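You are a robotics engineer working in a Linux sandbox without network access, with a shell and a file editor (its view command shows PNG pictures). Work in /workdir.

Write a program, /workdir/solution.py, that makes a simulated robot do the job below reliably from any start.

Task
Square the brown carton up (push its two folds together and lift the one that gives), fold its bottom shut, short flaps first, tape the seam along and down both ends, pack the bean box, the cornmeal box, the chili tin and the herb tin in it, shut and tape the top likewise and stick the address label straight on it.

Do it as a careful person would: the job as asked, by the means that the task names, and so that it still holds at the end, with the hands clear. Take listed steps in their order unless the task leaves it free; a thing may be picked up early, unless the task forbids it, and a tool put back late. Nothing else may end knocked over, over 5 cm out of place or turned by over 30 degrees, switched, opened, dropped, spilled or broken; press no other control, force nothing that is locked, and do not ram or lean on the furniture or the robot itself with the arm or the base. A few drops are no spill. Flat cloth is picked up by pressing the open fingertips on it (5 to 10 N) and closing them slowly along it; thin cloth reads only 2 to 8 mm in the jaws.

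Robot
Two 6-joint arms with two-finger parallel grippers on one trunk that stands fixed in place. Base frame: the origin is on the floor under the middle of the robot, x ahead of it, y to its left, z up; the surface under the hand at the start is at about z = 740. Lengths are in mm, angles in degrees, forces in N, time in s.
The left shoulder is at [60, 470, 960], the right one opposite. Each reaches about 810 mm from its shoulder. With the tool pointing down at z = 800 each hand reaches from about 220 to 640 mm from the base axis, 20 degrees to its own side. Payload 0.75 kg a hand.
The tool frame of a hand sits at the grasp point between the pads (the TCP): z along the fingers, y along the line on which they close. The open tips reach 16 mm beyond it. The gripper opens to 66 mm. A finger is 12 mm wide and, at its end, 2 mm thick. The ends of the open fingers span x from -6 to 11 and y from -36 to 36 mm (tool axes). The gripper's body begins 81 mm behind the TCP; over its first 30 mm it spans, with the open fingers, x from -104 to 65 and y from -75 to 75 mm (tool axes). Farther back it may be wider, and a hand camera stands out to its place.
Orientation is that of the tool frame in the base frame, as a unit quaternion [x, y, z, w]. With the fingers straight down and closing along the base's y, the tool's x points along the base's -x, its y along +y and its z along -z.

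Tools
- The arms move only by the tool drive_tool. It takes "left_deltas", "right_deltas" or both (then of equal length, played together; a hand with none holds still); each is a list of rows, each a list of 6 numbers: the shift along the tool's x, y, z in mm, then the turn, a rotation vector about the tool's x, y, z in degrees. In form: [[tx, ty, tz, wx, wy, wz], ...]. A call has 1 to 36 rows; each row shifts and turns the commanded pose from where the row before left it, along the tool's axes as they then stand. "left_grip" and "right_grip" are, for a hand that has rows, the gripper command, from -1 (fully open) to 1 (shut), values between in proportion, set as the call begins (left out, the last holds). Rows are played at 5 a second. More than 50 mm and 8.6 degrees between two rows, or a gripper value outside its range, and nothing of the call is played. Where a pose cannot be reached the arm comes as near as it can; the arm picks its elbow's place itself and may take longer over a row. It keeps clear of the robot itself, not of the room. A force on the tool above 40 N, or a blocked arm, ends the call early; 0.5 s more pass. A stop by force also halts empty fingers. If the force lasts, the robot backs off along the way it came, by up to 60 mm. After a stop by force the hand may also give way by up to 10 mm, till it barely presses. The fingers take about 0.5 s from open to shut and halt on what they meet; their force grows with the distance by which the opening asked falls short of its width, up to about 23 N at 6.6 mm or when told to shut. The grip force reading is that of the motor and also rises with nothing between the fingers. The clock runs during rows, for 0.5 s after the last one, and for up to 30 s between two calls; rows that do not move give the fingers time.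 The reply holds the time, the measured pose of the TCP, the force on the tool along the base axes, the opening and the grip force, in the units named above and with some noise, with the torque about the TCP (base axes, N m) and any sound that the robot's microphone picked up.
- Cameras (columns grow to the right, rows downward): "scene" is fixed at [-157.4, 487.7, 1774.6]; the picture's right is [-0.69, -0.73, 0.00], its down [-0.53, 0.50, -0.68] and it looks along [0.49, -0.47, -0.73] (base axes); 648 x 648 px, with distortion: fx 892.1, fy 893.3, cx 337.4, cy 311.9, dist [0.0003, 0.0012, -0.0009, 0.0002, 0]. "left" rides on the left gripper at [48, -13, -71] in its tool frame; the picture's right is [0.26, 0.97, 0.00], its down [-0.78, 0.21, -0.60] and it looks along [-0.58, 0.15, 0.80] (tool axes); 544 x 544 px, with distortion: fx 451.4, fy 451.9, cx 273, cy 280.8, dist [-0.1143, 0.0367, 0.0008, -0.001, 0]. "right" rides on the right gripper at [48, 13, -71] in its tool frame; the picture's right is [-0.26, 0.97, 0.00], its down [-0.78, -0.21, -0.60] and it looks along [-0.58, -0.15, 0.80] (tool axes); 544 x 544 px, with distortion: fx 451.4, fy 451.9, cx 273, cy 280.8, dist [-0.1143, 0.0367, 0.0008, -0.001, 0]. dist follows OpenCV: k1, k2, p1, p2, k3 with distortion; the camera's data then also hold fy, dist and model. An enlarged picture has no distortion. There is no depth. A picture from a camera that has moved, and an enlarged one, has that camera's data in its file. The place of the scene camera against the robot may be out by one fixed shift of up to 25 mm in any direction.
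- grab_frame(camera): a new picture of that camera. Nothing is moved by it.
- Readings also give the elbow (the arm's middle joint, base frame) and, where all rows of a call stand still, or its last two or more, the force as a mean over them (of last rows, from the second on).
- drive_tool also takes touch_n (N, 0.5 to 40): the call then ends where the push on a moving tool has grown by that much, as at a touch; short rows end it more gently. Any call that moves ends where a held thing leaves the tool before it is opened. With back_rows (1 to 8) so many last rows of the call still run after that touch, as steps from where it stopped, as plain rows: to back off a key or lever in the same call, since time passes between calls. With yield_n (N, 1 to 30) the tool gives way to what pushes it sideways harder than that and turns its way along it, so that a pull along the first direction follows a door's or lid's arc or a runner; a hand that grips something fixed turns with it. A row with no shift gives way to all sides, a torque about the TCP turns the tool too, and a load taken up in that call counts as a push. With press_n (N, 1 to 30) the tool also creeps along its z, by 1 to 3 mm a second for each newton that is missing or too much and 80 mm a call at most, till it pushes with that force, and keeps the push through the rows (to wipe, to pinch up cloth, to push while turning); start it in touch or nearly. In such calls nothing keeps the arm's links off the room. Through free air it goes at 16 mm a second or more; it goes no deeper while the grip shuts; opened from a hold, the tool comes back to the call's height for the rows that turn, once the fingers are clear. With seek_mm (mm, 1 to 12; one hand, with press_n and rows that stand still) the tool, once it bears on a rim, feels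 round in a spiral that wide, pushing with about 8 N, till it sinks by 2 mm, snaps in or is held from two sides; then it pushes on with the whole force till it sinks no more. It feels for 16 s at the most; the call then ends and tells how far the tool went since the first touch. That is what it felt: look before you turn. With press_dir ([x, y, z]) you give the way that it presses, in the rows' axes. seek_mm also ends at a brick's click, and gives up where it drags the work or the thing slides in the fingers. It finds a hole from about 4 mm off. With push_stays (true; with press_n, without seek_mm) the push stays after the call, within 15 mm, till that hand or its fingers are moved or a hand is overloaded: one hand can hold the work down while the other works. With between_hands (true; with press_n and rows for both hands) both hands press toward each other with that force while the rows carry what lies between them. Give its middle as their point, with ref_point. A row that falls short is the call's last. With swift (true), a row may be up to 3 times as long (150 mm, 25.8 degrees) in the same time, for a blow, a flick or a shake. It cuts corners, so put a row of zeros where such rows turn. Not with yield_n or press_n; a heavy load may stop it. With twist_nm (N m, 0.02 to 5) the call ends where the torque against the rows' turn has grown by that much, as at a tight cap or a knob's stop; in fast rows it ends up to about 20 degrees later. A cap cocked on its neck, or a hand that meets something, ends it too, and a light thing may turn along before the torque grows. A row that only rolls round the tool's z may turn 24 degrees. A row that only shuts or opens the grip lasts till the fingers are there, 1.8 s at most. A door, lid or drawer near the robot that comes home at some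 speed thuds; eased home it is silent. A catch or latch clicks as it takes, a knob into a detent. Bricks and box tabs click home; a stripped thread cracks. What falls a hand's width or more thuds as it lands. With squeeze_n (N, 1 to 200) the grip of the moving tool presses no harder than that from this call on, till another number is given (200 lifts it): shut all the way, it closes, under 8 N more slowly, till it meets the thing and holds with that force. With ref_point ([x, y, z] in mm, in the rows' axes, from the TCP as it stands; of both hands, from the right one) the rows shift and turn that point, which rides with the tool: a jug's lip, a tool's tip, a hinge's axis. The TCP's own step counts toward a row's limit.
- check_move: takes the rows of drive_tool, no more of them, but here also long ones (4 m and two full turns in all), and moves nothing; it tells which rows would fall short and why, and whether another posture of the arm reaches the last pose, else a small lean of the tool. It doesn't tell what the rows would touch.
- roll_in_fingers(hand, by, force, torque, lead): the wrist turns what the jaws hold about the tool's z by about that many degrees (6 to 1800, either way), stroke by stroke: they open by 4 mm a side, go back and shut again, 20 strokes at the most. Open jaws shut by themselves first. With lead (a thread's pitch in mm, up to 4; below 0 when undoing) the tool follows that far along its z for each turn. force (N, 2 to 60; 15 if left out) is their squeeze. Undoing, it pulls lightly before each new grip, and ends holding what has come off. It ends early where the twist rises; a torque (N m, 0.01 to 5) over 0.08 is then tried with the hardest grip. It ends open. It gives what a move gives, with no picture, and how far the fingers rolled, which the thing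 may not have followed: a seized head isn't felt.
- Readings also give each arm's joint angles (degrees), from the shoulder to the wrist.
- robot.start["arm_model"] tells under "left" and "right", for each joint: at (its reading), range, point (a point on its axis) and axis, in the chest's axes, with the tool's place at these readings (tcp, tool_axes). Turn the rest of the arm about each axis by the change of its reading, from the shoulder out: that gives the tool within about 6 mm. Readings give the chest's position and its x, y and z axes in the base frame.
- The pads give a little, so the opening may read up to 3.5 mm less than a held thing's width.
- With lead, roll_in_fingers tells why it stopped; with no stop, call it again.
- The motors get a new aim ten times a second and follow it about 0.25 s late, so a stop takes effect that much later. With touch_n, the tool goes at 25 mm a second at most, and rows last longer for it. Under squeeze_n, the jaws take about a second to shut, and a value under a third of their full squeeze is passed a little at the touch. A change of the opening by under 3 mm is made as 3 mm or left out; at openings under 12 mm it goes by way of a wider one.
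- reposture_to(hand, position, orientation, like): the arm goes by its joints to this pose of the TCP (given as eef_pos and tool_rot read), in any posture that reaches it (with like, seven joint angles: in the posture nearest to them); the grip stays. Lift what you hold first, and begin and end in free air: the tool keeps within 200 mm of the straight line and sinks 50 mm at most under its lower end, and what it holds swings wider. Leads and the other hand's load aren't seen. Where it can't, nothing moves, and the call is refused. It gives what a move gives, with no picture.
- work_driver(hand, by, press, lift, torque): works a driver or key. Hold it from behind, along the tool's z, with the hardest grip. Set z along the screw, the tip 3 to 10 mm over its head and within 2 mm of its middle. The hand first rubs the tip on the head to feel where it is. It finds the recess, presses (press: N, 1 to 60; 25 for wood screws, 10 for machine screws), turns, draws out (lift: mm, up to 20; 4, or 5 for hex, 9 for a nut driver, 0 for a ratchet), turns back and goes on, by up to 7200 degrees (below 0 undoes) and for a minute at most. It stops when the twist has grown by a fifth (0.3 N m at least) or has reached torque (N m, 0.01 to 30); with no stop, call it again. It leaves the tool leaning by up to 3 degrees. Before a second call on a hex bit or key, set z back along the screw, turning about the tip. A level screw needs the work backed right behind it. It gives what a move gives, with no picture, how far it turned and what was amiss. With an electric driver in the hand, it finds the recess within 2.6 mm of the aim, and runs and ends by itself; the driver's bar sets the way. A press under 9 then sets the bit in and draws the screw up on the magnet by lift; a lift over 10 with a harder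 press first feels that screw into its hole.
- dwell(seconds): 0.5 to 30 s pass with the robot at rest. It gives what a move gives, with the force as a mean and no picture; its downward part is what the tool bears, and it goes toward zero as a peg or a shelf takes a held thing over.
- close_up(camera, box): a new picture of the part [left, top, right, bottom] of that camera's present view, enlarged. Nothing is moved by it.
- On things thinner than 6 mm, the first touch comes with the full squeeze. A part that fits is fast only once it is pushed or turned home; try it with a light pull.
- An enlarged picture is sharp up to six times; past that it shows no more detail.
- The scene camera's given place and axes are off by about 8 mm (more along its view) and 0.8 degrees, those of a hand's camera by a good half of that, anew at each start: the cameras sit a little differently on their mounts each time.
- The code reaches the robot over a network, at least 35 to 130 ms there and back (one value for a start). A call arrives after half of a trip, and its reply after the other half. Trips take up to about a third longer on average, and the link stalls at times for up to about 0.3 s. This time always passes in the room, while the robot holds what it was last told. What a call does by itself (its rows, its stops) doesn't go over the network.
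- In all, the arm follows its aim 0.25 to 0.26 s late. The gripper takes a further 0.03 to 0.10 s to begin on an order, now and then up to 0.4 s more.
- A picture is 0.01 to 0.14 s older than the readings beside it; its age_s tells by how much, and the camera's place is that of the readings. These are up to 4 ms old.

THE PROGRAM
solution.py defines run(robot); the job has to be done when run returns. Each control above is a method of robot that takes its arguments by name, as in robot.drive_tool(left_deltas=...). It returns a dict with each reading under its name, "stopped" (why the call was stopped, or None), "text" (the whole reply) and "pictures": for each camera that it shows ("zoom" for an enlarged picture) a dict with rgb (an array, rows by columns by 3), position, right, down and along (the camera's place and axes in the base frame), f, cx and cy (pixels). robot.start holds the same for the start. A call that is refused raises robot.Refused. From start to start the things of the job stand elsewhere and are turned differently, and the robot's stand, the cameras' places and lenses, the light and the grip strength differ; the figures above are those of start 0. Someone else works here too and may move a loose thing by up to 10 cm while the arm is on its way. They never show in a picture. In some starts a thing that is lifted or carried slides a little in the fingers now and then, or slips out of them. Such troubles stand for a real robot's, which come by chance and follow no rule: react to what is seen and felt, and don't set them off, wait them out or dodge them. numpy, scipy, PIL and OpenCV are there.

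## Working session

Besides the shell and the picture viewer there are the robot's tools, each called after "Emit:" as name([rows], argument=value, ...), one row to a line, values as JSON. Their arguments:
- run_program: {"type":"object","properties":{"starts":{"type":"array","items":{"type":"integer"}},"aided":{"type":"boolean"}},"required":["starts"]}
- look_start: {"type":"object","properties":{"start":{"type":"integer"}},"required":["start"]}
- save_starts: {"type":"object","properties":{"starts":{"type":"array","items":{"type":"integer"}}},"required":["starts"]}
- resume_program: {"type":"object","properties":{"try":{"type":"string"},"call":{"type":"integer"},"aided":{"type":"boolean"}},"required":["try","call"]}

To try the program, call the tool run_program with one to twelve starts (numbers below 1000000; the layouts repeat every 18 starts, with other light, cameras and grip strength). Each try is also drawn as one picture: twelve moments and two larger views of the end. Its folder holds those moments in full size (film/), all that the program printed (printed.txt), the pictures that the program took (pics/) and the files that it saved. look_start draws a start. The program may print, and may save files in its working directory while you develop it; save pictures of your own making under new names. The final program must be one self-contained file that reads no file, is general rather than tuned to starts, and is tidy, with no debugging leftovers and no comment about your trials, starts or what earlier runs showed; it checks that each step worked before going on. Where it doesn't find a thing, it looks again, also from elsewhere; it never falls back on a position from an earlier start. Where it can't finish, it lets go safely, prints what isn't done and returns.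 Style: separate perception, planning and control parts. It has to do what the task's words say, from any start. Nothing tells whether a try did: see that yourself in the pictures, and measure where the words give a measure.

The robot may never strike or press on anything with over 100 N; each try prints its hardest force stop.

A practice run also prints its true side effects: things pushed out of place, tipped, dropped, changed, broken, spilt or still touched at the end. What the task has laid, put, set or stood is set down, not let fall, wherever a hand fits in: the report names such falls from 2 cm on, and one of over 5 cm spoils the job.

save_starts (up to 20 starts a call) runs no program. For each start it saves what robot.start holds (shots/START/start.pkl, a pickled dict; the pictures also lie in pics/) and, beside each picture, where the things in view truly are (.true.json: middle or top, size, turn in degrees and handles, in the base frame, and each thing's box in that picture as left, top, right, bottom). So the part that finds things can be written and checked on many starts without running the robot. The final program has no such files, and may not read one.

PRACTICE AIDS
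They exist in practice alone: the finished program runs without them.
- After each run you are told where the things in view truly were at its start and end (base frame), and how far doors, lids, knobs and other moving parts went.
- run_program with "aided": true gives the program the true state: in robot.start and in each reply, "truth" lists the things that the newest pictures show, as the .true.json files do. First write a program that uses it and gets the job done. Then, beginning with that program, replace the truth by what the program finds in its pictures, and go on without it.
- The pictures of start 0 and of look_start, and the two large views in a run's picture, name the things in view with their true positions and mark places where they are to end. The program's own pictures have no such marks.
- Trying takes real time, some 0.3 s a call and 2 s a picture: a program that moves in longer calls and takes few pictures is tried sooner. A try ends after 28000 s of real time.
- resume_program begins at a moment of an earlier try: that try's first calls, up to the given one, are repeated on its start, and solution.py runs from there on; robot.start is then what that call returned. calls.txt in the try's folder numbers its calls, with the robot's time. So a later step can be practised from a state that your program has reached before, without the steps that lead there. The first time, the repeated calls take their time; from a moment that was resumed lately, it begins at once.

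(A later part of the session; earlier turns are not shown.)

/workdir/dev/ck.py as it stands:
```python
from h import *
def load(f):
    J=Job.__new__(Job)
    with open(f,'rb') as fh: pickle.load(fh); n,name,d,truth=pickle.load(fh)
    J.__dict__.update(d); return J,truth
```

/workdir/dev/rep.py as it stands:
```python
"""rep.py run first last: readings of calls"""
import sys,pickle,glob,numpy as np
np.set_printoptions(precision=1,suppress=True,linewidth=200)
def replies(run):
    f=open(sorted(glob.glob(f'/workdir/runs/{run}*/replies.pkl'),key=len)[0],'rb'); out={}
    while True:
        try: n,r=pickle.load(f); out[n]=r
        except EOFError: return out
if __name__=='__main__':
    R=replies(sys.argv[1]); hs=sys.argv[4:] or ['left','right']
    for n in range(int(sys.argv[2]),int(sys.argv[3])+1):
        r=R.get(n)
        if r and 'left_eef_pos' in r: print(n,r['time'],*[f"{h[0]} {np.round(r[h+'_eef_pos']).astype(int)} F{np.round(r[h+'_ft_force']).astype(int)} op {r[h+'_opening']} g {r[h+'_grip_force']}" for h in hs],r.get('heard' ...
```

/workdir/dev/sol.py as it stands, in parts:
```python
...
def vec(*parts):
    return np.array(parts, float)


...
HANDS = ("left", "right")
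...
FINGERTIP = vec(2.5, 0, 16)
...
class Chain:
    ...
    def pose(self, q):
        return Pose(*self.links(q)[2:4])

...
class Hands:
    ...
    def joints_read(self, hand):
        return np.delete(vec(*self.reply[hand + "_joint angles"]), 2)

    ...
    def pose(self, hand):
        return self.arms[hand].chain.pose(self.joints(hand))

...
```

Emit:
run_program(starts=[18,20,24,27,30,32,33,34,35,28], aided=true)

```text
start 18: the program ran to its end; ended at 3966 s after 2268 calls; force stops 1, the hardest at 40 N; side effects: none; picture: runs/104_start18/film.png
truly, at the start (base frame, mm): brown carton middle [422.0, -158.0, 742.0], turned -90.0 degrees; bean box middle [332.0, 28.0, 760.0], turned 0.0 degrees; brown carton inside top [377.0, -158.0, 818.0], turned -90.0 degrees; cornmeal box middle [467.0, 28.0, 760.0], turned 0.0 degrees; chili tin middle [307.0, 113.0, 760.0], turned -90.0 degrees; herb tin middle [442.0, 145.0, 760.0], turned 95.0 degrees; address label middle [552.0, 143.0, 815.0], turned -90.0 degrees; brown carton front bottom flap middle [333.0, -158.0, 742.0], turned to 0.0 degrees (shut 90.0, open 0.0); brown carton left bottom flap middle [337.0, -122.0, 748.0], turned to 0.0 degrees (shut 90.0, open 0.0); brown carton left wall middle [422.0, -122.0, 748.0], turned to 2.0 degrees (shut 90.0, open 0.0); brown carton back bottom flap middle [333.0, -307.0, 751.0], turned to 0.0 degrees (shut 90.0, open 0.0); brown carton back wall middle [422.0, -307.0, 751.0], turned to 178.0 degrees (shut 90.0, open 0.0); brown carton left top flap middle [507.0, -122.0, 748.0], turned to 0.0 degrees (shut 90.0, open 0.0); brown carton front top flap middle [511.0, -158.0, 742.0], turned to 0.0 degrees (shut 90.0, open 0.0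); brown carton right bottom flap middle [337.0, -343.0, 744.0], turned to -0.0 degrees (shut 90.0, open 0.0); brown carton back top flap middle [511.0, -307.0, 751.0], turned to 0.0 degrees (shut 90.0, open 0.0)
truly, at the end (base frame, mm): brown carton middle [360.0, -23.0, 866.0], turned 177.0 degrees; bean box middle [315.0, 230.0, 760.0], turned 1.0 degrees; brown carton inside top [355.0, -100.0, 911.0], turned 177.0 degrees; chili tin middle [307.0, 113.0, 760.0], turned -90.0 degrees; herb tin middle [442.0, 145.0, 760.0], turned 95.0 degrees; address label middle [552.0, 143.0, 815.0], turned -90.0 degrees; red tape gun middle [446.0, -549.0, 769.0], turned -1.0 degrees; wooden tray middle [397.0, 390.0, 752.0], turned -90.0 degrees; brown carton back wall middle [345.0, -176.0, 866.0], turned to 92.6 degrees (shut 90.0, open 0.0); brown carton back bottom flap middle [347.0, -138.0, 917.0], turned to 90.3 degrees (shut 90.0, open 0.0); brown carton left bottom flap middle [426.0, -102.0, 913.0], turned to 90.1 degrees (shut 90.0, open 0.0)
truly, parts that move: brown carton front bottom flap turns from 90 (shut) to 0 (open) degrees: 0 at the start, 0 to 90.4 on the way, 90.3 at the end; brown carton left bottom flap turns from 90 (shut) to 0 (open) degrees: 0 at the start, 0 to 140.6 on the way, 90.1 at the end; brown carton left wall turns from 90 (shut) to 0 (open) degrees: 2 at the start, 2 to 135 on the way, 87.4 at the end; brown carton back bottom flap turns from 90 (shut) to 0 (open) degrees: 0 at the start, -1.3 to 90.4 on the way, 90.3 at the end; brown carton back wall turns from 90 (shut) to 0 (open) degrees: 178 at the start, 45 to 178 on the way, 92.6 at the end; brown carton left top flap turns from 90 (shut) to 0 (open) degrees: 0 at the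 start, 0 to 0 on the way, -0 at the end; brown carton front top flap turns from 90 (shut) to 0 (open) degrees: 0 at the start, -4.7 to 2.6 on the way, 2 at the end; brown carton right bottom flap turns from 90 (shut) to 0 (open) degrees: -0 at the start, -1.9 to 137.8 on the way, 90.2 at the end

start 20: the program ran to its end; ended at 1240 s after 666 calls; force stops 0; side effects: none; picture: runs/104_start20/film.png
truly, at the start (base frame, mm): brown carton middle [372.0, -158.0, 742.0], turned -90.0 degrees; bean box middle [282.0, 28.0, 760.0], turned 0.0 degrees; brown carton inside top [327.0, -158.0, 818.0], turned -90.0 degrees; cornmeal box middle [417.0, 28.0, 760.0], turned 0.0 degrees; chili tin middle [256.0, 201.0, 760.0], turned -3.0 degrees; herb tin middle [346.0, 165.0, 760.0], turned -170.0 degrees; address label middle [502.0, 143.0, 815.0], turned -90.0 degrees; label feeder middle [528.0, 142.0, 777.0], turned -90.0 degrees; brown carton left wall middle [372.0, -122.0, 748.0], turned to 2.0 degrees (shut 90.0, open 0.0); brown carton left bottom flap middle [287.0, -122.0, 748.0], turned to 0.0 degrees (shut 90.0, open 0.0); brown carton front bottom flap middle [283.0, -158.0, 742.0], turned to 0.0 degrees (shut 90.0, open 0.0); brown carton left top flap middle [457.0, -122.0, 748.0], turned to 0.0 degrees (shut 90.0, open 0.0); wooden tray middle [347.0, 390.0, 752.0], turned -90.0 degrees; brown carton front top flap middle [461.0, -158.0, 742.0], turned to 0.0 degrees (shut 90.0, open 0.0); brown carton back wall middle [372.0, -307.0, 751.0], turned to 178.0 degrees (shut 90.0, open 0.0); brown carton back bottom flap middle [283.0, -307.0, 751.0], turned to 0.0 degrees (shut 90.0, open 0.0)
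truly, at the end (base frame, mm): brown carton middle [431.0, -81.0, 792.0], turned -5.0 degrees; address label middle [438.0, -124.0, 845.0], turned -91.0 degrees; red tape gun middle [402.0, -547.0, 769.0], turned 2.0 degrees; wooden tray middle [347.0, 390.0, 752.0], turned -90.0 degrees; brown carton back wall middle [418.0, -234.0, 792.0], turned to 90.5 degrees (shut 90.0, open 0.0); brown carton back top flap middle [422.0, -196.0, 843.0], turned to 90.3 degrees (shut 90.0, open 0.0); brown carton left top flap middle [351.0, -151.0, 839.0], turned to 90.0 degrees (shut 90.0, open 0.0); brown carton right top flap middle [498.0, -164.0, 839.0], turned to 90.0 degrees (shut 90.0, open 0.0); brown carton back bottom flap middle [422.0, -196.0, 742.0], turned to 90.0 degrees (shut 90.0, open 0.0); brown carton left wall middle [313.0, -148.0, 792.0], turned to 89.5 degrees (shut 90.0, open 0.0); brown carton front top flap middle [427.0, -119.0, 843.0], turned to 90.3 degrees (shut 90.0, open 0.0)
truly, parts that move: brown carton left wall turns from 90 (shut) to 0 (open) degrees: 2 at the start, 2 to 135 on the way, 89.5 at the end; brown carton left bottom flap turns from 90 (shut) to 0 (open) degrees: 0 at the start, 0 to 141 on the way, 89.7 at the end; brown carton front bottom flap turns from 90 (shut) to 0 (open) degrees: 0 at the start, 0 to 90.4 on the way, 90 at the end; brown carton left top flap turns from 90 (shut) to 0 (open) degrees: 0 at the start, 0 to 130.8 on the way, 90 at the end; brown carton front top flap turns from 90 (shut) to 0 (open) degrees: 0 at the start, -55.6 to 90.4 on the way, 90.3 at the end; brown carton back wall turns from 90 (shut) to 0 (open) degrees: 178 at the start, 45 to 178 on the way, 90.5 at the end; brown carton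 back bottom flap turns from 90 (shut) to 0 (open) degrees: 0 at the start, -1.6 to 90.4 on the way, 90 at the end; brown carton right wall turns from 90 (shut) to 0 (open) degrees: 2 at the start, 2 to 135 on the way, 89.5 at the end

start 24: the program ran to its end; ended at 841 s after 459 calls; force stops 0; side effects: none; picture: runs/104_start24/film.png
truly, at the start (base frame, mm): brown carton middle [348.0, -165.0, 742.0], turned -91.0 degrees; bean box middle [293.0, 29.0, 760.0], turned 0.0 degrees; brown carton inside top [304.0, -164.0, 818.0], turned -91.0 degrees; cornmeal box middle [432.0, 4.0, 760.0], turned 0.0 degrees; chili tin middle [451.0, 149.0, 760.0], turned 173.0 degrees; herb tin middle [284.0, 175.0, 760.0], turned 56.0 degrees; address label middle [556.0, 135.0, 815.0], turned -112.0 degrees; brown carton left wall middle [349.0, -130.0, 748.0], turned to 2.0 degrees (shut 90.0, open 0.0); brown carton left bottom flap middle [264.0, -128.0, 748.0], turned to 0.0 degrees (shut 90.0, open 0.0); brown carton left top flap middle [434.0, -132.0, 748.0], turned to 0.0 degrees (shut 90.0, open 0.0); brown carton front bottom flap middle [260.0, -163.0, 742.0], turned to 0.0 degrees (shut 90.0, open 0.0); brown carton front top flap middle [437.0, -167.0, 742.0], turned to 0.0 degrees (shut 90.0, open 0.0); brown carton back wall middle [345.0, -315.0, 751.0], turned to 178.0 degrees (shut 90.0, open 0.0); label feeder middle [580.0, 125.0, 777.0], turned -112.0 degrees; wooden tray middle [347.0, 390.0, 752.0], turned -90.0 degrees; brown carton back bottom flap middle [256.0, -313.0, 751.0], turned to 0.0 degrees (shut 90.0, open 0.0)
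truly, at the end (base frame, mm): brown carton middle [416.0, -90.0, 792.0], turned -4.0 degrees; bean box middle [370.0, -131.0, 767.0], turned 175.0 degrees; cornmeal box middle [553.0, 132.0, 836.0], turned -7.0 degrees; chili tin middle [494.0, 253.0, 760.0], turned 172.0 degrees; herb tin middle [284.0, 175.0, 760.0], turned 56.0 degrees; address label middle [556.0, 135.0, 815.0], turned -112.0 degrees; red tape gun middle [391.0, -537.0, 769.0], turned 5.0 degrees; brown carton back top flap middle [411.0, -263.0, 876.0], turned to -30.0 degrees (shut 90.0, open 0.0); wooden tray middle [347.0, 390.0, 752.0], turned -90.0 degrees; brown carton back wall middle [412.0, -243.0, 792.0], turned to 92.5 degrees (shut 90.0, open 0.0); brown carton left top flap middle [302.0, -159.0, 877.0], turned to -0.0 degrees (shut 90.0, open 0.0); brown carton right top flap middle [526.0, -174.0, 877.0], turned to -0.0 degrees (shut 90.0, open 0.0); brown carton back bottom flap middle [415.0, -205.0, 742.0], turned to 90.3 degrees (shut 90.0, open 0.0); brown carton left wall middle [302.0, -159.0, 792.0], turned to 87.5 degrees (shut 90.0, open 0.0); brown carton right wall middle [526.0, -174.0, 792.0], turned to 87.5 degrees (shut 90.0, open 0.0); leaflet middle [653.0, -228.0, 873.0], turned -81.0 degrees
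truly, parts that move: brown carton left wall turns from 90 (shut) to 0 (open) degrees: 2 at the start, 2 to 135 on the way, 87.5 at the end; brown carton left bottom flap turns from 90 (shut) to 0 (open) degrees: 0 at the start, 0 to 139 on the way, 89.9 at the end; brown carton left top flap turns from 90 (shut) to 0 (open) degrees: 0 at the start, 0 to 0 on the way, -0 at the end; brown carton front bottom flap turns from 90 (shut) to 0 (open) degrees: 0 at the start, 0 to 90.4 on the way, 90.3 at the end; brown carton front top flap turns from 90 (shut) to 0 (open) degrees: 0 at the start, -56.9 to 2 on the way, -27 at the end; brown carton back wall turns from 90 (shut) to 0 (open) degrees: 178 at the start, 45 to 178 on the way, 92.5 at the end; brown carton back bottom flap turns from 90 (shut) to 0 (open) degrees: 0 at the start, -1.1 to 90.4 on the way, 90.3 at the end; brown carton right wall turns from 90 (shut) to 0 (open) degrees: 2 at the start, 2 to 135 on the way, 87.5 at the end

start 27: the program ran to its end; ended at 1524 s after 840 calls; force stops 0; side effects: none; picture: runs/104_start27/film.png
truly, at the start (base frame, mm): brown carton middle [389.0, -235.0, 742.0], turned -118.0 degrees; bean box middle [282.0, -37.0, 760.0], turned -14.0 degrees; brown carton inside top [350.0, -214.0, 818.0], turned -118.0 degrees; cornmeal box middle [427.0, -15.0, 760.0], turned 56.0 degrees; chili tin middle [262.0, 57.0, 760.0], turned 108.0 degrees; herb tin middle [442.0, 104.0, 760.0], turned -178.0 degrees; address label middle [570.0, 36.0, 815.0], turned -102.0 degrees; brown carton left wall middle [406.0, -204.0, 748.0], turned to 2.0 degrees (shut 90.0, open 0.0); brown carton left bottom flap middle [331.0, -164.0, 748.0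], turned to 0.0 degrees (shut 90.0, open 0.0); brown carton front bottom flap middle [311.0, -193.0, 742.0], turned to 0.0 degrees (shut 90.0, open 0.0); brown carton left top flap middle [481.0, -244.0, 748.0], turned to 0.0 degrees (shut 90.0, open 0.0); brown carton front top flap middle [468.0, -277.0, 742.0], turned to 0.0 degrees (shut 90.0, open 0.0); brown carton back wall middle [318.0, -367.0, 751.0], turned to 178.0 degrees (shut 90.0, open 0.0); brown carton back bottom flap middle [240.0, -325.0, 751.0], turned to 0.0 degrees (shut 90.0, open 0.0); brown carton back top flap middle [396.0, -409.0, 751.0], turned to 0.0 degrees (shut 90.0, open 0.0); brown carton right wall middle [302.0, -398.0, 744.0], turned to 2.0 degrees (shut 90.0, open 0.0)
truly, at the end (base frame, mm): brown carton middle [414.0, -79.0, 792.0], turned -6.0 degrees; address label middle [421.0, -126.0, 845.0], turned -96.0 degrees; red tape gun middle [411.0, -590.0, 769.0], turned -11.0 degrees; wooden tray middle [347.0, 340.0, 752.0], turned -90.0 degrees; brown carton back wall middle [400.0, -233.0, 792.0], turned to 91.0 degrees (shut 90.0, open 0.0); brown carton back top flap middle [404.0, -195.0, 843.0], turned to 90.3 degrees (shut 90.0, open 0.0); lunch tin middle [270.0, 820.0, 760.0], turned -90.0 degrees; leaflet middle [700.0, -344.0, 873.0], turned -95.0 degrees; brown carton right top flap middle [480.0, -164.0, 839.0], turned to 90.0 degrees (shut 90.0, open 0.0); carrier stand middle [417.0, 875.0, 791.0], turned 0.0 degrees; brown carton front top flap middle [410.0, -117.0, 843.0], turned to 90.3 degrees (shut 90.0, open 0.0); brown carton right wall middle [518.0, -168.0, 792.0], turned to 89.0 degrees (shut 90.0, open 0.0)
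truly, parts that move: brown carton left wall turns from 90 (shut) to 0 (open) degrees: 2 at the start, 2 to 135 on the way, 89 at the end; brown carton left bottom flap turns from 90 (shut) to 0 (open) degrees: 0 at the start, 0 to 139.7 on the way, 89.7 at the end; brown carton front bottom flap turns from 90 (shut) to 0 (open) degrees: 0 at the start, -0.2 to 90.4 on the way, 90 at the end; brown carton left top flap turns from 90 (shut) to 0 (open) degrees: 0 at the start, 0 to 131.9 on the way, 90 at the end; brown carton front top flap turns from 90 (shut) to 0 (open) degrees: 0 at the start, -54.4 to 90.4 on the way, 90.3 at the end; brown carton back wall turns from 90 (shut) to 0 (open) degrees: 178 at the start, 45 to 178 on the way, 91 at the end; brown carton back bottom flap turns from 90 (shut) to 0 (open) degrees: 0 at the start, -1.7 to 90.4 on the way, 90 at the end; brown carton back top flap turns from 90 (shut) to 0 (open) degrees: 0 at the start, -63.8 to 90.4 on the way, 90.3 at the end

start 30: the program ran to its end; ended at 672 s after 375 calls; force stops 0; side effects: parcel is still touched; parcel left is still touched; picture: runs/104_start30/film.png
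truly, at the start (base frame, mm): brown carton middle [448.0, -228.0, 742.0], turned -129.0 degrees; bean box middle [263.0, 51.0, 760.0], turned -32.0 degrees; brown carton inside top [413.0, -200.0, 818.0], turned -129.0 degrees; cornmeal box middle [425.0, 3.0, 760.0], turned 179.0 degrees; chili tin middle [257.0, -51.0, 760.0], turned 94.0 degrees; herb tin middle [534.0, -2.0, 760.0], turned 95.0 degrees; address label middle [407.0, 122.0, 815.0], turned -74.0 degrees; label feeder middle [432.0, 129.0, 777.0], turned -74.0 degrees; brown carton back wall middle [354.0, -345.0, 751.0], turned to 178.0 degrees (shut 90.0, open 0.0); brown carton left wall middle [470.0, -200.0, 748.0], turned to 2.0 degrees (shut 90.0, open 0.0); brown carton back bottom flap middle [285.0, -289.0, 751.0], turned to 0.0 degrees (shut 90.0, open 0.0); brown carton front bottom flap middle [378.0, -172.0, 742.0], turned to 0.0 degrees (shut 90.0, open 0.0); brown carton left bottom flap middle [403.0, -147.0, 748.0], turned to 0.0 degrees (shut 90.0, open 0.0); brown carton back top flap middle [424.0, -400.0, 751.0], turned to 0.0 degrees (shut 90.0, open 0.0); brown carton front top flap middle [517.0, -283.0, 742.0], turned to 0.0 degrees (shut 90.0, open 0.0); brown carton left top flap middle [536.0, -253.0, 748.0], turned to 0.0 degrees (shut 90.0, open 0.0)
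truly, at the end (base frame, mm): brown carton middle [442.0, 470.0, 938.0], turned -41.0 degrees; bean box middle [288.0, 167.0, 760.0], turned 90.0 degrees; brown carton inside top [425.0, 397.0, 985.0], turned -41.0 degrees; cornmeal box middle [570.0, 133.0, 760.0], turned 120.0 degrees; herb tin middle [535.0, -2.0, 760.0], turned 95.0 degrees; address label middle [407.0, 122.0, 815.0], turned -74.0 degrees; brown carton left wall middle [422.0, 485.0, 964.0], turned to 2.0 degrees (shut 90.0, open 0.0); brown carton left bottom flap middle [358.0, 434.0, 942.0], turned to 0.1 degrees (shut 90.0, open 0.0); brown carton left top flap middle [487.0, 535.0, 985.0], turned to 0.3 degrees (shut 90.0, open 0.0); brown carton front bottom flap middle [374.0, 417.0, 915.0], turned to 0.1 degrees (shut 90.0, open 0.0); brown carton front top flap middle [510.0, 523.0, 960.0], turned to 0.0 degrees (shut 90.0, open 0.0); red tape gun middle [432.0, -525.0, 769.0], turned -2.0 degrees; brown carton back wall middle [535.0, 386.0, 855.0], turned to 177.9 degrees (shut 90.0, open 0.0); brown carton back bottom flap middle [467.0, 333.0, 833.0], turned to -0.8 degrees (shut 90.0, open 0.0); brown carton back top flap middle [603.0, 439.0, 877.0], turned to 0.4 degrees (shut 90.0, open 0.0); wooden tray middle [347.0, 390.0, 752.0], turned -90.0 degrees
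truly, parts that move: brown carton back wall turns from 90 (shut) to 0 (open) degrees: 178 at the start, 175.5 to 178 on the way, 177.9 at the end; brown carton left wall turns from 90 (shut) to 0 (open) degrees: 2 at the start, 2 to 4.5 on the way, 2 at the end; brown carton back bottom flap turns from 90 (shut) to 0 (open) degrees: 0 at the start, -0.8 to 0.4 on the way, -0.8 at the end; brown carton front bottom flap turns from 90 (shut) to 0 (open) degrees: 0 at the start, 0 to 0.3 on the way, 0.1 at the end; brown carton left bottom flap turns from 90 (shut) to 0 (open) degrees: 0 at the start, -0.3 to 0.3 on the way, 0.1 at the end; brown carton back top flap turns from 90 (shut) to 0 (open) degrees: 0 at the start, 0 to 0.4 on the way, 0.4 at the end; brown carton front top flap turns from 90 (shut) to 0 (open) degrees: 0 at the start, 0 to 0.3 on the way, 0 at the end; brown carton left top flap turns from 90 (shut) to 0 (open) degrees: 0 at the start, -0.9 to 0.3 on the way, 0.3 at the end

start 32: the program ran to its end; ended at 1377 s after 731 calls; force stops 1, the hardest at 42 N; side effects: none; picture: runs/104_start32/film.png
truly, at the start (base frame, mm): brown carton middle [372.0, -258.0, 742.0], turned -90.0 degrees; bean box middle [282.0, -72.0, 760.0], turned 0.0 degrees; brown carton inside top [327.0, -258.0, 818.0], turned -90.0 degrees; cornmeal box middle [417.0, -72.0, 760.0], turned 0.0 degrees; chili tin middle [369.0, 49.0, 760.0], turned 23.0 degrees; herb tin middle [274.0, 86.0, 760.0], turned -19.0 degrees; address label middle [502.0, 43.0, 815.0], turned -90.0 degrees; brown carton back wall middle [372.0, -407.0, 751.0], turned to 178.0 degrees (shut 90.0, open 0.0); brown carton back top flap middle [461.0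, -407.0, 751.0], turned to 0.0 degrees (shut 90.0, open 0.0); brown carton right wall middle [372.0, -443.0, 744.0], turned to 2.0 degrees (shut 90.0, open 0.0); brown carton right top flap middle [457.0, -443.0, 744.0], turned to -0.0 degrees (shut 90.0, open 0.0); brown carton front top flap middle [461.0, -258.0, 742.0], turned to 0.0 degrees (shut 90.0, open 0.0); brown carton back bottom flap middle [283.0, -407.0, 751.0], turned to 0.0 degrees (shut 90.0, open 0.0); brown carton left wall middle [372.0, -222.0, 748.0], turned to 2.0 degrees (shut 90.0, open 0.0); brown carton left top flap middle [457.0, -222.0, 748.0], turned to 0.0 degrees (shut 90.0, open 0.0); brown carton right bottom flap middle [287.0, -443.0, 744.0], turned to -0.0 degrees (shut 90.0, open 0.0)
truly, at the end (base frame, mm): brown carton middle [427.0, -78.0, 792.0], turned -5.0 degrees; address label middle [431.0, -122.0, 845.0], turned -92.0 degrees; red tape gun middle [399.0, -650.0, 769.0], turned -1.0 degrees; wooden tray middle [347.0, 290.0, 752.0], turned -90.0 degrees; brown carton back wall middle [415.0, -231.0, 792.0], turned to 90.5 degrees (shut 90.0, open 0.0); lunch tin middle [270.0, 770.0, 760.0], turned -90.0 degrees; brown carton back top flap middle [418.0, -193.0, 843.0], turned to 90.3 degrees (shut 90.0, open 0.0); carrier stand middle [417.0, 825.0, 791.0], turned 0.0 degrees; brown carton left top flap middle [347.0, -148.0, 839.0], turned to 90.3 degrees (shut 90.0, open 0.0); brown carton right top flap middle [494.0, -161.0, 839.0], turned to 90.4 degrees (shut 90.0, open 0.0); brown carton back bottom flap middle [418.0, -193.0, 742.0], turned to 90.0 degrees (shut 90.0, open 0.0); leaflet middle [731.0, -322.0, 873.0], turned -90.0 degrees; brown carton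 left wall middle [309.0, -146.0, 792.0], turned to 89.5 degrees (shut 90.0, open 0.0)
truly, parts that move: brown carton back wall turns from 90 (shut) to 0 (open) degrees: 178 at the start, 45 to 178 on the way, 90.5 at the end; brown carton back top flap turns from 90 (shut) to 0 (open) degrees: 0 at the start, -64.1 to 90.4 on the way, 90.3 at the end; brown carton right wall turns from 90 (shut) to 0 (open) degrees: 2 at the start, 2 to 135 on the way, 89.5 at the end; brown carton right top flap turns from 90 (shut) to 0 (open) degrees: -0 at the start, -0 to 131.8 on the way, 90.4 at the end; brown carton front top flap turns from 90 (shut) to 0 (open) degrees: 0 at the start, -57.7 to 90.4 on the way, 90.4 at the end; brown carton back bottom flap turns from 90 (shut) to 0 (open) degrees: 0 at the start, -0.6 to 90.4 on the way, 90 at the end; brown carton left wall turns from 90 (shut) to 0 (open) degrees: 2 at the start, 2 to 135 on the way, 89.5 at the end; brown carton left top flap turns from 90 (shut) to 0 (open) degrees: 0 at the start, 0 to 131.9 on the way, 90.3 at the end

start 33: the program ran to its end; ended at 1292 s after 701 calls; force stops 0; side effects: none; picture: runs/104_start33/film.png
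truly, at the start (base frame, mm): brown carton middle [342.0, -76.0, 742.0], turned -80.0 degrees; bean box middle [298.0, 265.0, 760.0], turned 177.0 degrees; brown carton inside top [298.0, -84.0, 818.0], turned -80.0 degrees; cornmeal box middle [434.0, 122.0, 760.0], turned -8.0 degrees; chili tin middle [402.0, 212.0, 760.0], turned 82.0 degrees; herb tin middle [252.0, 125.0, 760.0], turned -163.0 degrees; address label middle [568.0, 138.0, 815.0], turned -65.0 degrees; brown carton left bottom flap middle [252.0, -56.0, 748.0], turned to 0.0 degrees (shut 90.0, open 0.0); brown carton front bottom flap middle [254.0, -92.0, 742.0], turned to 0.0 degrees (shut 90.0, open 0.0); brown carton left wall middle [335.0, -41.0, 748.0], turned to 2.0 degrees (shut 90.0, open 0.0); brown carton left top flap middle [419.0, -26.0, 748.0], turned to 0.0 degrees (shut 90.0, open 0.0); brown carton front top flap middle [429.0, -60.0, 742.0], turned to 0.0 degrees (shut 90.0, open 0.0); brown carton back bottom flap middle [281.0, -239.0, 751.0], turned to 0.0 degrees (shut 90.0, open 0.0); brown carton back wall middle [368.0, -223.0, 751.0], turned to 178.0 degrees (shut 90.0, open 0.0); brown carton back top flap middle [456.0, -208.0, 751.0], turned to 0.0 degrees (shut 90.0, open 0.0); wooden tray middle [347.0, 440.0, 752.0], turned -90.0 degrees
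truly, at the end (base frame, mm): brown carton middle [421.0, -79.0, 792.0], turned -6.0 degrees; address label middle [426.0, -123.0, 845.0], turned -93.0 degrees; red tape gun middle [366.0, -488.0, 769.0], turned 10.0 degrees; wooden tray middle [347.0, 440.0, 752.0], turned -90.0 degrees; brown carton back top flap middle [410.0, -195.0, 843.0], turned to 90.3 degrees (shut 90.0, open 0.0); brown carton right top flap middle [487.0, -163.0, 839.0], turned to 90.0 degrees (shut 90.0, open 0.0)
truly, parts that move: brown carton left bottom flap turns from 90 (shut) to 0 (open) degrees: 0 at the start, 0 to 139.7 on the way, 89.7 at the end; brown carton front bottom flap turns from 90 (shut) to 0 (open) degrees: 0 at the start, -0.4 to 90.4 on the way, 90 at the end; brown carton left wall turns from 90 (shut) to 0 (open) degrees: 2 at the start, 2 to 135 on the way, 89.6 at the end; brown carton left top flap turns from 90 (shut) to 0 (open) degrees: 0 at the start, 0 to 130.7 on the way, 90 at the end; brown carton front top flap turns from 90 (shut) to 0 (open) degrees: 0 at the start, -57.2 to 90.4 on the way, 90.3 at the end; brown carton back bottom flap turns from 90 (shut) to 0 (open) degrees: 0 at the start, -1.3 to 90.4 on the way, 90 at the end; brown carton back wall turns from 90 (shut) to 0 (open) degrees: 178 at the start, 45 to 178 on the way, 90.4 at the end; brown carton back top flap turns from 90 (shut) to 0 (open) degrees: 0 at the start, -64.4 to 90.4 on the way, 90.3 at the end

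start 34: the program ran to its end; ended at 1276 s after 689 calls; force stops 0; side effects: none; picture: runs/104_start34/film.png
truly, at the start (base frame, mm): brown carton middle [422.0, -208.0, 742.0], turned -90.0 degrees; bean box middle [332.0, -22.0, 760.0], turned 0.0 degrees; brown carton inside top [377.0, -208.0, 818.0], turned -90.0 degrees; cornmeal box middle [482.0, -36.0, 760.0], turned -82.0 degrees; chili tin middle [333.0, 154.0, 760.0], turned -84.0 degrees; herb tin middle [457.0, 143.0, 760.0], turned 130.0 degrees; address label middle [552.0, 93.0, 815.0], turned -90.0 degrees; brown carton left wall middle [422.0, -172.0, 748.0], turned to 2.0 degrees (shut 90.0, open 0.0); brown carton left bottom flap middle [337.0, -172.0, 748.0], turned to 0.0 degrees (shut 90.0, open 0.0); brown carton front bottom flap middle [333.0, -208.0, 742.0], turned to 0.0 degrees (shut 90.0, open 0.0); brown carton left top flap middle [507.0, -172.0, 748.0], turned to 0.0 degrees (shut 90.0, open 0.0); brown carton front top flap middle [511.0, -208.0, 742.0], turned to 0.0 degrees (shut 90.0, open 0.0); label feeder middle [578.0, 92.0, 777.0], turned -90.0 degrees; wooden tray middle [397.0, 340.0, 752.0], turned -90.0 degrees; brown carton back wall middle [422.0, -357.0, 751.0], turned to 178.0 degrees (shut 90.0, open 0.0); brown carton back bottom flap middle [333.0, -357.0, 751.0], turned to 0.0 degrees (shut 90.0, open 0.0)
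truly, at the end (base frame, mm): brown carton middle [433.0, -78.0, 792.0], turned -6.0 degrees; address label middle [442.0, -121.0, 845.0], turned -92.0 degrees; red tape gun middle [446.0, -600.0, 769.0], turned 0.0 degrees; wooden tray middle [397.0, 340.0, 752.0], turned -90.0 degrees; brown carton back wall middle [419.0, -231.0, 792.0], turned to 90.4 degrees (shut 90.0, open 0.0); brown carton back top flap middle [423.0, -193.0, 843.0], turned to 90.3 degrees (shut 90.0, open 0.0); lunch tin middle [320.0, 820.0, 760.0], turned -90.0 degrees; brown carton left top flap middle [353.0, -147.0, 839.0], turned to 90.0 degrees (shut 90.0, open 0.0); brown carton right top flap middle [500.0, -161.0, 839.0], turned to 90.0 degrees (shut 90.0, open 0.0); brown carton back bottom flap middle [423.0, -193.0, 742.0], turned to 90.0 degrees (shut 90.0, open 0.0); brown carton left wall middle [315.0, -143.0, 792.0], turned to 89.6 degrees (shut 90.0, open 0.0); brown carton front top flap middle [430.0, -116.0, 843.0], turned to 90.3 degrees (shut 90.0, open 0.0)
truly, parts that move: brown carton left wall turns from 90 (shut) to 0 (open) degrees: 2 at the start, 2 to 135 on the way, 89.6 at the end; brown carton left bottom flap turns from 90 (shut) to 0 (open) degrees: 0 at the start, 0 to 139.3 on the way, 89.7 at the end; brown carton front bottom flap turns from 90 (shut) to 0 (open) degrees: 0 at the start, 0 to 90.4 on the way, 90 at the end; brown carton left top flap turns from 90 (shut) to 0 (open) degrees: 0 at the start, 0 to 128.8 on the way, 90 at the end; brown carton front top flap turns from 90 (shut) to 0 (open) degrees: 0 at the start, -51.9 to 90.4 on the way, 90.3 at the end; brown carton back wall turns from 90 (shut) to 0 (open) degrees: 178 at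 the start, 45 to 178 on the way, 90.4 at the end; brown carton back bottom flap turns from 90 (shut) to 0 (open) degrees: 0 at the start, -0.6 to 90.4 on the way, 90 at the end; brown carton right bottom flap turns from 90 (shut) to 0 (open) degrees: -0 at the start, -2.7 to 136.8 on the way, 89.7 at the end

start 35: the program ran to its end; ended at 1804 s after 1007 calls; force stops 1, the hardest at 40 N; side effects: none; picture: runs/104_start35/film.png
truly, at the start (base frame, mm): brown carton middle [416.0, -167.0, 742.0], turned -104.0 degrees; bean box middle [264.0, 9.0, 760.0], turned 3.0 degrees; brown carton inside top [373.0, -157.0, 818.0], turned -104.0 degrees; cornmeal box middle [405.0, 50.0, 760.0], turned -48.0 degrees; chili tin middle [236.0, 88.0, 760.0], turned -80.0 degrees; herb tin middle [397.0, 164.0, 760.0], turned -154.0 degrees; address label middle [548.0, 90.0, 815.0], turned -105.0 degrees; brown carton left wall middle [425.0, -133.0, 748.0], turned to 2.0 degrees (shut 90.0, open 0.0); brown carton left bottom flap middle [343.0, -113.0, 748.0], turned to 0.0 degrees (shut 90.0, open 0.0); brown carton front bottom flap middle [330.0, -146.0, 742.0], turned to 0.0 degrees (shut 90.0, open 0.0); brown carton back wall middle [380.0, -313.0, 751.0], turned to 178.0 degrees (shut 90.0, open 0.0); brown carton back bottom flap middle [294.0, -291.0, 751.0], turned to 0.0 degrees (shut 90.0, open 0.0); brown carton left top flap middle [507.0, -154.0, 748.0], turned to 0.0 degrees (shut 90.0, open 0.0); brown carton front top flap middle [503.0, -189.0, 742.0], turned to 0.0 degrees (shut 90.0, open 0.0); brown carton right wall middle [372.0, -347.0, 744.0], turned to 2.0 degrees (shut 90.0, open 0.0); brown carton back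 top flap middle [466.0, -334.0, 751.0], turned to 0.0 degrees (shut 90.0, open 0.0)
truly, at the end (base frame, mm): brown carton middle [366.0, 27.0, 866.0], turned -174.0 degrees; bean box middle [308.0, 193.0, 760.0], turned 91.0 degrees; brown carton inside top [373.0, -49.0, 911.0], turned -174.0 degrees; cornmeal box middle [532.0, 235.0, 760.0], turned -30.0 degrees; chili tin middle [236.0, 88.0, 760.0], turned -80.0 degrees; herb tin middle [397.0, 164.0, 760.0], turned -154.0 degrees; address label middle [548.0, 90.0, 815.0], turned -105.0 degrees; red tape gun middle [390.0, -583.0, 769.0], turned 3.0 degrees; wooden tray middle [347.0, 390.0, 752.0], turned -90.0 degrees; brown carton back wall middle [374.0, -126.0, 866.0], turned to 92.6 degrees (shut 90.0, open 0.0); brown carton back bottom flap middle [370.0, -88.0, 917.0], turned to 90.3 degrees (shut 90.0, open 0.0); lunch tin middle [270.0, 870.0, 760.0], turned -90.0 degrees
truly, parts that move: brown carton left wall turns from 90 (shut) to 0 (open) degrees: 2 at the start, 2 to 135 on the way, 87.4 at the end; brown carton left bottom flap turns from 90 (shut) to 0 (open) degrees: 0 at the start, -0.6 to 139.5 on the way, 90 at the end; brown carton front bottom flap turns from 90 (shut) to 0 (open) degrees: 0 at the start, -1.4 to 90.4 on the way, 90.3 at the end; brown carton back wall turns from 90 (shut) to 0 (open) degrees: 178 at the start, 45 to 178 on the way, 92.6 at the end; brown carton back bottom flap turns from 90 (shut) to 0 (open) degrees: 0 at the start, -1.4 to 90.4 on the way, 90.3 at the end; brown carton left top flap turns from 90 (shut) to 0 (open) degrees: 0 at the start, -0.6 to 0.1 on the way, -0.4 at the end; brown carton front top flap turns from 90 (shut) to 0 (open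) degrees: 0 at the start, -1.6 to 2.1 on the way, 1.5 at the end; brown carton right wall turns from 90 (shut) to 0 (open) degrees: 2 at the start, 2 to 135 on the way, 87.4 at the end

start 28: the program ran to its end; ended at 1623 s after 846 calls; force stops 0; side effects: none; picture: runs/104_start28/film.png
truly, at the start (base frame, mm): brown carton middle [372.0, -157.0, 742.0], turned -90.0 degrees; bean box middle [279.0, 132.0, 760.0], turned -108.0 degrees; brown carton inside top [327.0, -157.0, 818.0], turned -90.0 degrees; cornmeal box middle [417.0, 28.0, 760.0], turned 0.0 degrees; chili tin middle [519.0, -1.0, 760.0], turned 60.0 degrees; herb tin middle [386.0, 141.0, 760.0], turned -108.0 degrees; address label middle [502.0, 143.0, 815.0], turned -90.0 degrees; brown carton left bottom flap middle [287.0, -122.0, 748.0], turned to 0.0 degrees (shut 90.0, open 0.0); brown carton left wall middle [372.0, -122.0, 748.0], turned to 2.0 degrees (shut 90.0, open 0.0); brown carton front bottom flap middle [283.0, -157.0, 742.0], turned to 0.0 degrees (shut 90.0, open 0.0); label feeder middle [528.0, 143.0, 777.0], turned -90.0 degrees; brown carton left top flap middle [457.0, -122.0, 748.0], turned to 0.0 degrees (shut 90.0, open 0.0); brown carton back bottom flap middle [283.0, -307.0, 751.0], turned to 0.0 degrees (shut 90.0, open 0.0); brown carton back wall middle [372.0, -307.0, 751.0], turned to 178.0 degrees (shut 90.0, open 0.0); brown carton front top flap middle [461.0, -157.0, 742.0], turned to 0.0 degrees (shut 90.0, open 0.0); brown carton right bottom flap middle [287.0, -342.0, 744.0], turned to -0.0 degrees (shut 90.0, open 0.0)
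truly, at the end (base frame, mm): brown carton middle [425.0, -70.0, 792.0], turned -4.0 degrees; address label middle [430.0, -115.0, 845.0], turned -93.0 degrees; red tape gun middle [402.0, -542.0, 769.0], turned 10.0 degrees; wooden tray middle [347.0, 390.0, 752.0], turned -90.0 degrees; brown carton back wall middle [415.0, -223.0, 792.0], turned to 90.3 degrees (shut 90.0, open 0.0); brown carton back top flap middle [417.0, -185.0, 843.0], turned to 90.3 degrees (shut 90.0, open 0.0); brown carton left top flap middle [346.0, -141.0, 839.0], turned to 90.0 degrees (shut 90.0, open 0.0)
truly, parts that move: brown carton left bottom flap turns from 90 (shut) to 0 (open) degrees: 0 at the start, -0.6 to 141.1 on the way, 89.7 at the end; brown carton left wall turns from 90 (shut) to 0 (open) degrees: 2 at the start, 2 to 135 on the way, 89.7 at the end; brown carton front bottom flap turns from 90 (shut) to 0 (open) degrees: 0 at the start, -0.1 to 90.4 on the way, 90 at the end; brown carton left top flap turns from 90 (shut) to 0 (open) degrees: 0 at the start, 0 to 130.7 on the way, 90 at the end; brown carton back bottom flap turns from 90 (shut) to 0 (open) degrees: 0 at the start, -0.7 to 90.4 on the way, 90 at the end; brown carton back wall turns from 90 (shut) to 0 (open) degrees: 178 at the start, 45 to 178 on the way, 90.3 at the end; brown carton front top flap turns from 90 (shut) to 0 (open) degrees: 0 at the start, -53 to 90.4 on the way, 90.3 at the end; brown carton right bottom flap turns from 90 (shut) to 0 (open) degrees: -0 at the start, -3.1 to 140.4 on the way, 89.7 at the end
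```

```bash
cd /workdir
W=190 N=9 ./sum 104 | sed "s/, 'move:[0-9]*', 'play:[0-9]*'//; s/the commanded pose is now the measured one//; s/(the readings are from after the stop)//"
```

```text
--- 18: == CK 200 before 06tape t=435.5
  RETRY 89 the bean box was not where it had been ['make_room:1703', '<genexpr>:1703', 'bring:1612', 'shift:1603', 'pick:1567', 'verify:1546']
  RETRY 583 the tape did not take ['tape:2068']
  RETRY 915 the tape did not take ['tape:2068']
  RETRY 1253 the tape did not take ['tape:2068']
  RETRY 1589 the tape did not take ['tape:2068']
  RETRY 1924 the tape did not take ['tape:2068']
  RETRY 2264 the tape did not take ['tape:2068']
TROUBLE tape the tape did not take ['attempt:54', 'tape:2068']
real time 4119 cpu 147
--- 20: == CK 663 before 15finish t=1230.3
ALL DONE 1239.8
real time 1201 cpu 44
--- 24: == CK 383 before 09pack_all t=728.1
  RETRY 94 the cornmeal box is not in the hand ['recover:1673', 'free_hands:1666', 'check_hold:1584']
  RETRY 430 the cornmeal box cannot be brought to the right hand ['pack_all:2159', 'pack:2142', 'fetch:2138']
  RETRY 435 the cornmeal box cannot be brought to the right hand ['pack_all:2159', 'pack:2142', 'fetch:2138']
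  RETRY 440 the cornmeal box cannot be brought to the right hand ['pack_all:2159', 'pack:2142', 'fetch:2138']
  RETRY 445 the cornmeal box cannot be brought to the right hand ['pack_all:2159', 'pack:2142', 'fetch:2138']
  RETRY 450 the cornmeal box cannot be brought to the right hand ['pack_all:2159', 'pack:2142', 'fetch:2138']
  RETRY 455 the cornmeal box cannot be brought to the right hand ['pack_all:2159', 'pack:2142', 'fetch:2138']
TROUBLE pack_all the cornmeal box cannot be brought to the right hand ['attempt:54', 'pack_all:2159', 'pack:2142', 'fetch:2138']
real time 824 cpu 52
--- 27: == CK 837 before 15finish t=1514.7
ALL DONE 1524.1
real time 1471 cpu 56
--- 28: == CK 843 before 15finish t=1613.8
  STOP 78 stopped in row 3 (left hand): the held thing left the tool; 
  RETRY 78 stopped in row 3 (left hand): the held thing left the tool;  ['make_room:1703', '<genexpr>:1703', 'bring:1612', 'shift:1604', 'set_down:1
  RETRY 85 the cornmeal box is not in the hand ['recover:1673', 'free_hands:1666', 'check_hold:1584']
  RETRY 213 the carton would not stay square ['square:1800']
ALL DONE 1623.2
real time 1495 cpu 58
--- 30: == CK 127 before 02square t=236.2
  RETRY 238 stopped in row 19 (left hand): the arm was blocked;  ['square:1795', 'lift_fold:1764']
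  STOP 288 stopped in row 18 (left hand): the arm was blocked; 
  RETRY 288 stopped in row 18 (left hand): the arm was blocked;  ['square:1795', 'lift_fold:1764']
  STOP 324 stopped in row 19 (left hand): the arm was blocked; 
  RETRY 324 stopped in row 19 (left hand): the arm was blocked;  ['square:1795', 'lift_fold:1764']
  STOP 367 stopped in row 19 (left hand): the arm was blocked; 
  RETRY 367 stopped in row 19 (left hand): the arm was blocked;  ['square:1795', 'lift_fold:1764']
TROUBLE square stopped in row 19 (left hand): the arm was blocked;  ['attempt:54', 'square:1795', 'lift_fold:1764']
real time 599 cpu 44
--- 32: == CK 728 before 15finish t=1367.2
  STOP 363 stopped in row 2 (left hand): the force on the tool passed its limit at 42 N ; 
  RETRY 363 stopped in row 2 (left hand): the force on the tool passed its limit at 42 N ;  ['flip:2093', 'mov
  RETRY 397 the bean box is not in the hand ['pack_all:2159', 'pack:2142', 'fetch:2136', 'bring:1612', 'shift:1603', 'pick:1574', 'check_hold:1584']
ALL DONE 1376.7
real time 1282 cpu 49
--- 33: == CK 698 before 15finish t=1282.5
  RETRY 435 the chili tin is not in the hand ['pack_all:2159', 'pack:2144', 'pick:1574', 'check_hold:1584']
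ALL DONE 1291.8
real time 1240 cpu 47
--- 34: == CK 686 before 15finish t=1266.1
ALL DONE 1275.5
real time 1235 cpu 46
--- 35: == CK 416 before 06tape t=806.4
  RETRY 594 stopped in row 2 (right hand): the force on the tool passed its limit at 40 N ;  ['tape:2056', 'ta
  RETRY 620 the tape gun was not where it had been ['tape:2056', 'take_gun:1919', 'verify:1546']
  RETRY 928 the tape did not take ['tape:2068']
  STOP 952 stopped in row 15 (right hand): the held thing left the tool; 
  RETRY 952 stopped in row 15 (right hand): the held thing left the tool;  ['tape:2064', 'tape_near_end:2016', 'travel:1452', 'move:1355', 'play:137
  RETRY 959 the tape gun is not in the hand ['recover:1673', 'free_hands:1666', 'check_hold:1584']
  RETRY 995 a pose is out of the right arm's reach ['tape:2058', 'tape_far_end:1973', 'travel:1448']
TROUBLE tape a pose is out of the right arm's reach ['attempt:54', 'tape:2058', 'tape_far_end:1973', 'travel:1448']
real time 1678 cpu 97
```

```bash
cd /workdir && cat > dev/sq.py <<'E'
"""tips during lift_fold: sq.py run first last"""
from rep import *
from sol import *
import ck,glob
R=replies(sys.argv[1]); J,tr=ck.load(sorted(glob.glob(f'/workdir/runs/{sys.argv[1]}/ck_*'))[0]); A=J.hands.arms
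for n in range(int(sys.argv[2]),int(sys.argv[3])+1):
    r=R.get(n)
    if r and 'left_eef_pos' in r:
        T={h:A[h].chain.pose(np.delete(vec(*r[h+'_joint angles']),2)+A[h].offsets) for h in HANDS}
        p={'left':T['left']@FINGERTIP,'right':T['right']@(FINGERTIP-Y*33)}
        if p['left'][2]<775 and p['right'][2]<900: print(n,r['time'],*[f"{h[0]} {p[h].round().astype(int)} F{np.round(r[h+'_ft_force']).astype(int)}" for h in HANDS],(r.get('stopped') or '')[:40])
E
for s in 18 20 24 27 28 30 32 33 34 35; do echo "-- $s $(ls runs/104_start$s | grep -E 'square|stand' | tr '\n' ' ')"; done; sed -n '/before 02square/,/before 03/p' runs/104_start28/log.txt | grep -v find | cut -c1-130; ./py dev/sq.py 104_start28 115 260 | head -30
```

```text
-- 18 ck_0118_02square.pkl ck_0140_03stand.pkl 
-- 20 ck_0095_02square.pkl ck_0116_03stand.pkl 
-- 24 ck_0096_02square.pkl ck_0118_03stand.pkl 
-- 27 ck_0096_02square.pkl ck_0265_03stand.pkl 
-- 28 ck_0103_02square.pkl ck_0300_03stand.pkl 
-- 30 ck_0127_02square.pkl 
-- 32 ck_0122_02square.pkl ck_0171_03stand.pkl 
-- 33 ck_0080_02square.pkl ck_0123_03stand.pkl 
-- 34 ck_0095_02square.pkl ck_0144_03stand.pkl 
-- 35 ck_0113_02square.pkl ck_0356_03stand.pkl 
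== CK 103 before 02square t=207.3
   fit [ 368.3 -156.6    0.2] +- [0.5 0.5 0.2] 0.76
   fit [ 353.  -183.9    8.8    2.1] +- [0.5 0.6 0.3 0.5] 0.87
   fit [ 352.8 -183.7    8.6] +- [0.5 0.4 0.2] 0.66
   fit [ 366.3 -164.3    2.9] +- [0.5 0.5 0.2] 0.72
   fit [ 361.8 -152.4    4.1    1.9] +- [0.5 0.7 0.2 0.5] 0.91
   fit [ 361.3 -152.6    4.1] +- [0.4 0.3 0.1] 0.71
   fit [ 350.6 -178.4   11.4    1.9] +- [0.5 0.6 0.3 0.6] 0.92
   fit [ 350.1 -179.1   11.6] +- [0.4 0.5 0.2] 0.72
   fit [ 373.2 -155.1    1.6] +- [0.5 0.8 0.2] 0.6
   fit [ 366.3 -118.1    9.     2.2] +- [0.7 0.8 0.4 0.6] 0.42
   fit [ 366.3 -118.6    9.2    2.3] +- [0.4 0.5 0.2 0.4] 0.64
   fit [ 366.  -119.3    9.5] +- [0.4 0.6 0.2] 0.81
   fit [ 377.1 -146.1    6.6] +- [0.5 0.5 0.2] 0.59
   fit [ 398.4 -154.9   -5.8] +- [0.4 0.5 0.2] 0.82
   fit [ 379.4 -155.9   -0.1] +- [0.5 0.5 0.2] 0.76
  RETRY 213 the carton would not stay square ['square:1800']
   carton [365.0, -188.0, 742.0] -81.0 0 in [321.0, -195.0, 818.0] kb=-0 kt=-1 kw=178 fb=0 ft=-0 lb=0 lt=0 lw=2 rb=1 rt=-0 rw=2
   est [ 328.9 -155.8  818.5] yaw 89.9 corner 90 [0. 0. 0. 0.]
   fit [ 361.8 -187.6    9.4    2.2] +- [0.5 0.7 0.3 0.5] 0.93
   fit [ 361.1 -187.2    9.2] +- [0.4 0.4 0.2] 0.65
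   fit [ 376.  -158.3    3.6] +- [0.5 0.6 0.2] 0.71
   fit [ 384.3 -156.    -2.3] +- [0.6 0.6 0.3] 0.65
   fit [ 375.7 -156.3    0.4] +- [0.5 0.5 0.2] 0.65
   fit [ 369.5 -119.1    8.5    2. ] +- [0.7 0.9 0.4 0.6] 0.44
   fit [ 369.2 -118.5    8.6    2.4] +- [0.4 0.5 0.2 0.4] 0.64
   fit [ 369.  -120.3    8.9] +- [0.4 0.6 0.2] 0.73
   fit [ 378.  -143.2    6.7] +- [0.4 0.5 0.2] 0.66
   fit [ 397.3 -152.9   -5.4] +- [0.5 0.5 0.2] 0.72
   fit [ 379.2 -155.5   -0.3] +- [0.5 0.5 0.2] 0.69
   fit [ 376.7 -208.4    1.    91.8] +- [0.5 0.6 0.3 0.5] 0.81
   carton [380.0, -209.0, 742.0] -89.0 0 in [335.0, -210.0, 818.0] kb=0 kt=-1 kw=88 fb=0 ft=0 lb=-1 lt=0 lw=92 rb=0 rt=0 rw=92
   est [ 326.2 -206.9  818.5] yaw 91.0 corner 91.8 [0. 0. 0. 0.]
== CK 300 before 03stand t=587.6
115 228.9 l [367 -35 741] F[-3  6  6] r [ 371 -424  751] F[ 0  0 -3] 
116 235.4 l [354 -54 742] F[ 2 -4  2] r [ 368 -364  845] F[-1  0 -2] 
135 269.8 l [360 -42 749] F[-3  4  2] r [ 380 -431  753] F[0 0 1] 
136 271.3 l [361 -43 742] F[-4  7  6] r [ 380 -431  747] F[1 0 2] 
137 277.3 l [361 -49 741] F[1 7 7] r [ 385 -407  843] F[ -1 -20   2] 
149 299.6 l [354 -31 749] F[-2  4  1] r [ 382 -420  759] F[1 0 2] 
150 301.1 l [354 -31 742] F[-4  8  8] r [ 381 -420  752] F[1 1 1] 
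151 307.1 l [340 -50 742] F[ 2 -5  0] r [ 374 -360  842] F[-1  1 -3] 
170 340.9 l [371 -34 750] F[-2  4  1] r [ 380 -422  756] F[0 0 2] 
171 342.3 l [372 -34 742] F[-3  5  7] r [ 380 -422  749] F[0 0 2] 
172 348.6 l [372 -39 742] F[-1  8  6] r [ 386 -397  844] F[ -1 -17   2] 
209 411.0 l [381 -35 750] F[-2  5  2] r [ 379 -424  763] F[2 0 2] 
210 412.5 l [382 -35 742] F[-2  3  4] r [ 379 -423  756] F[0 0 2] 
211 418.9 l [365 -54 741] F[ 2 -6  1] r [ 377 -364  843] F[ 0 -1 -3] 
246 479.8 l [376 -36 750] F[-2  4  2] r [ 377 -424  755] F[1 0 1] 
247 481.3 l [376 -35 742] F[-4  7  6] r [ 377 -424  750] F[0 0 2] 
248 487.6 l [379 -39 742] F[0 8 7] r [ 384 -398  843] F[  0 -19   2] 
```

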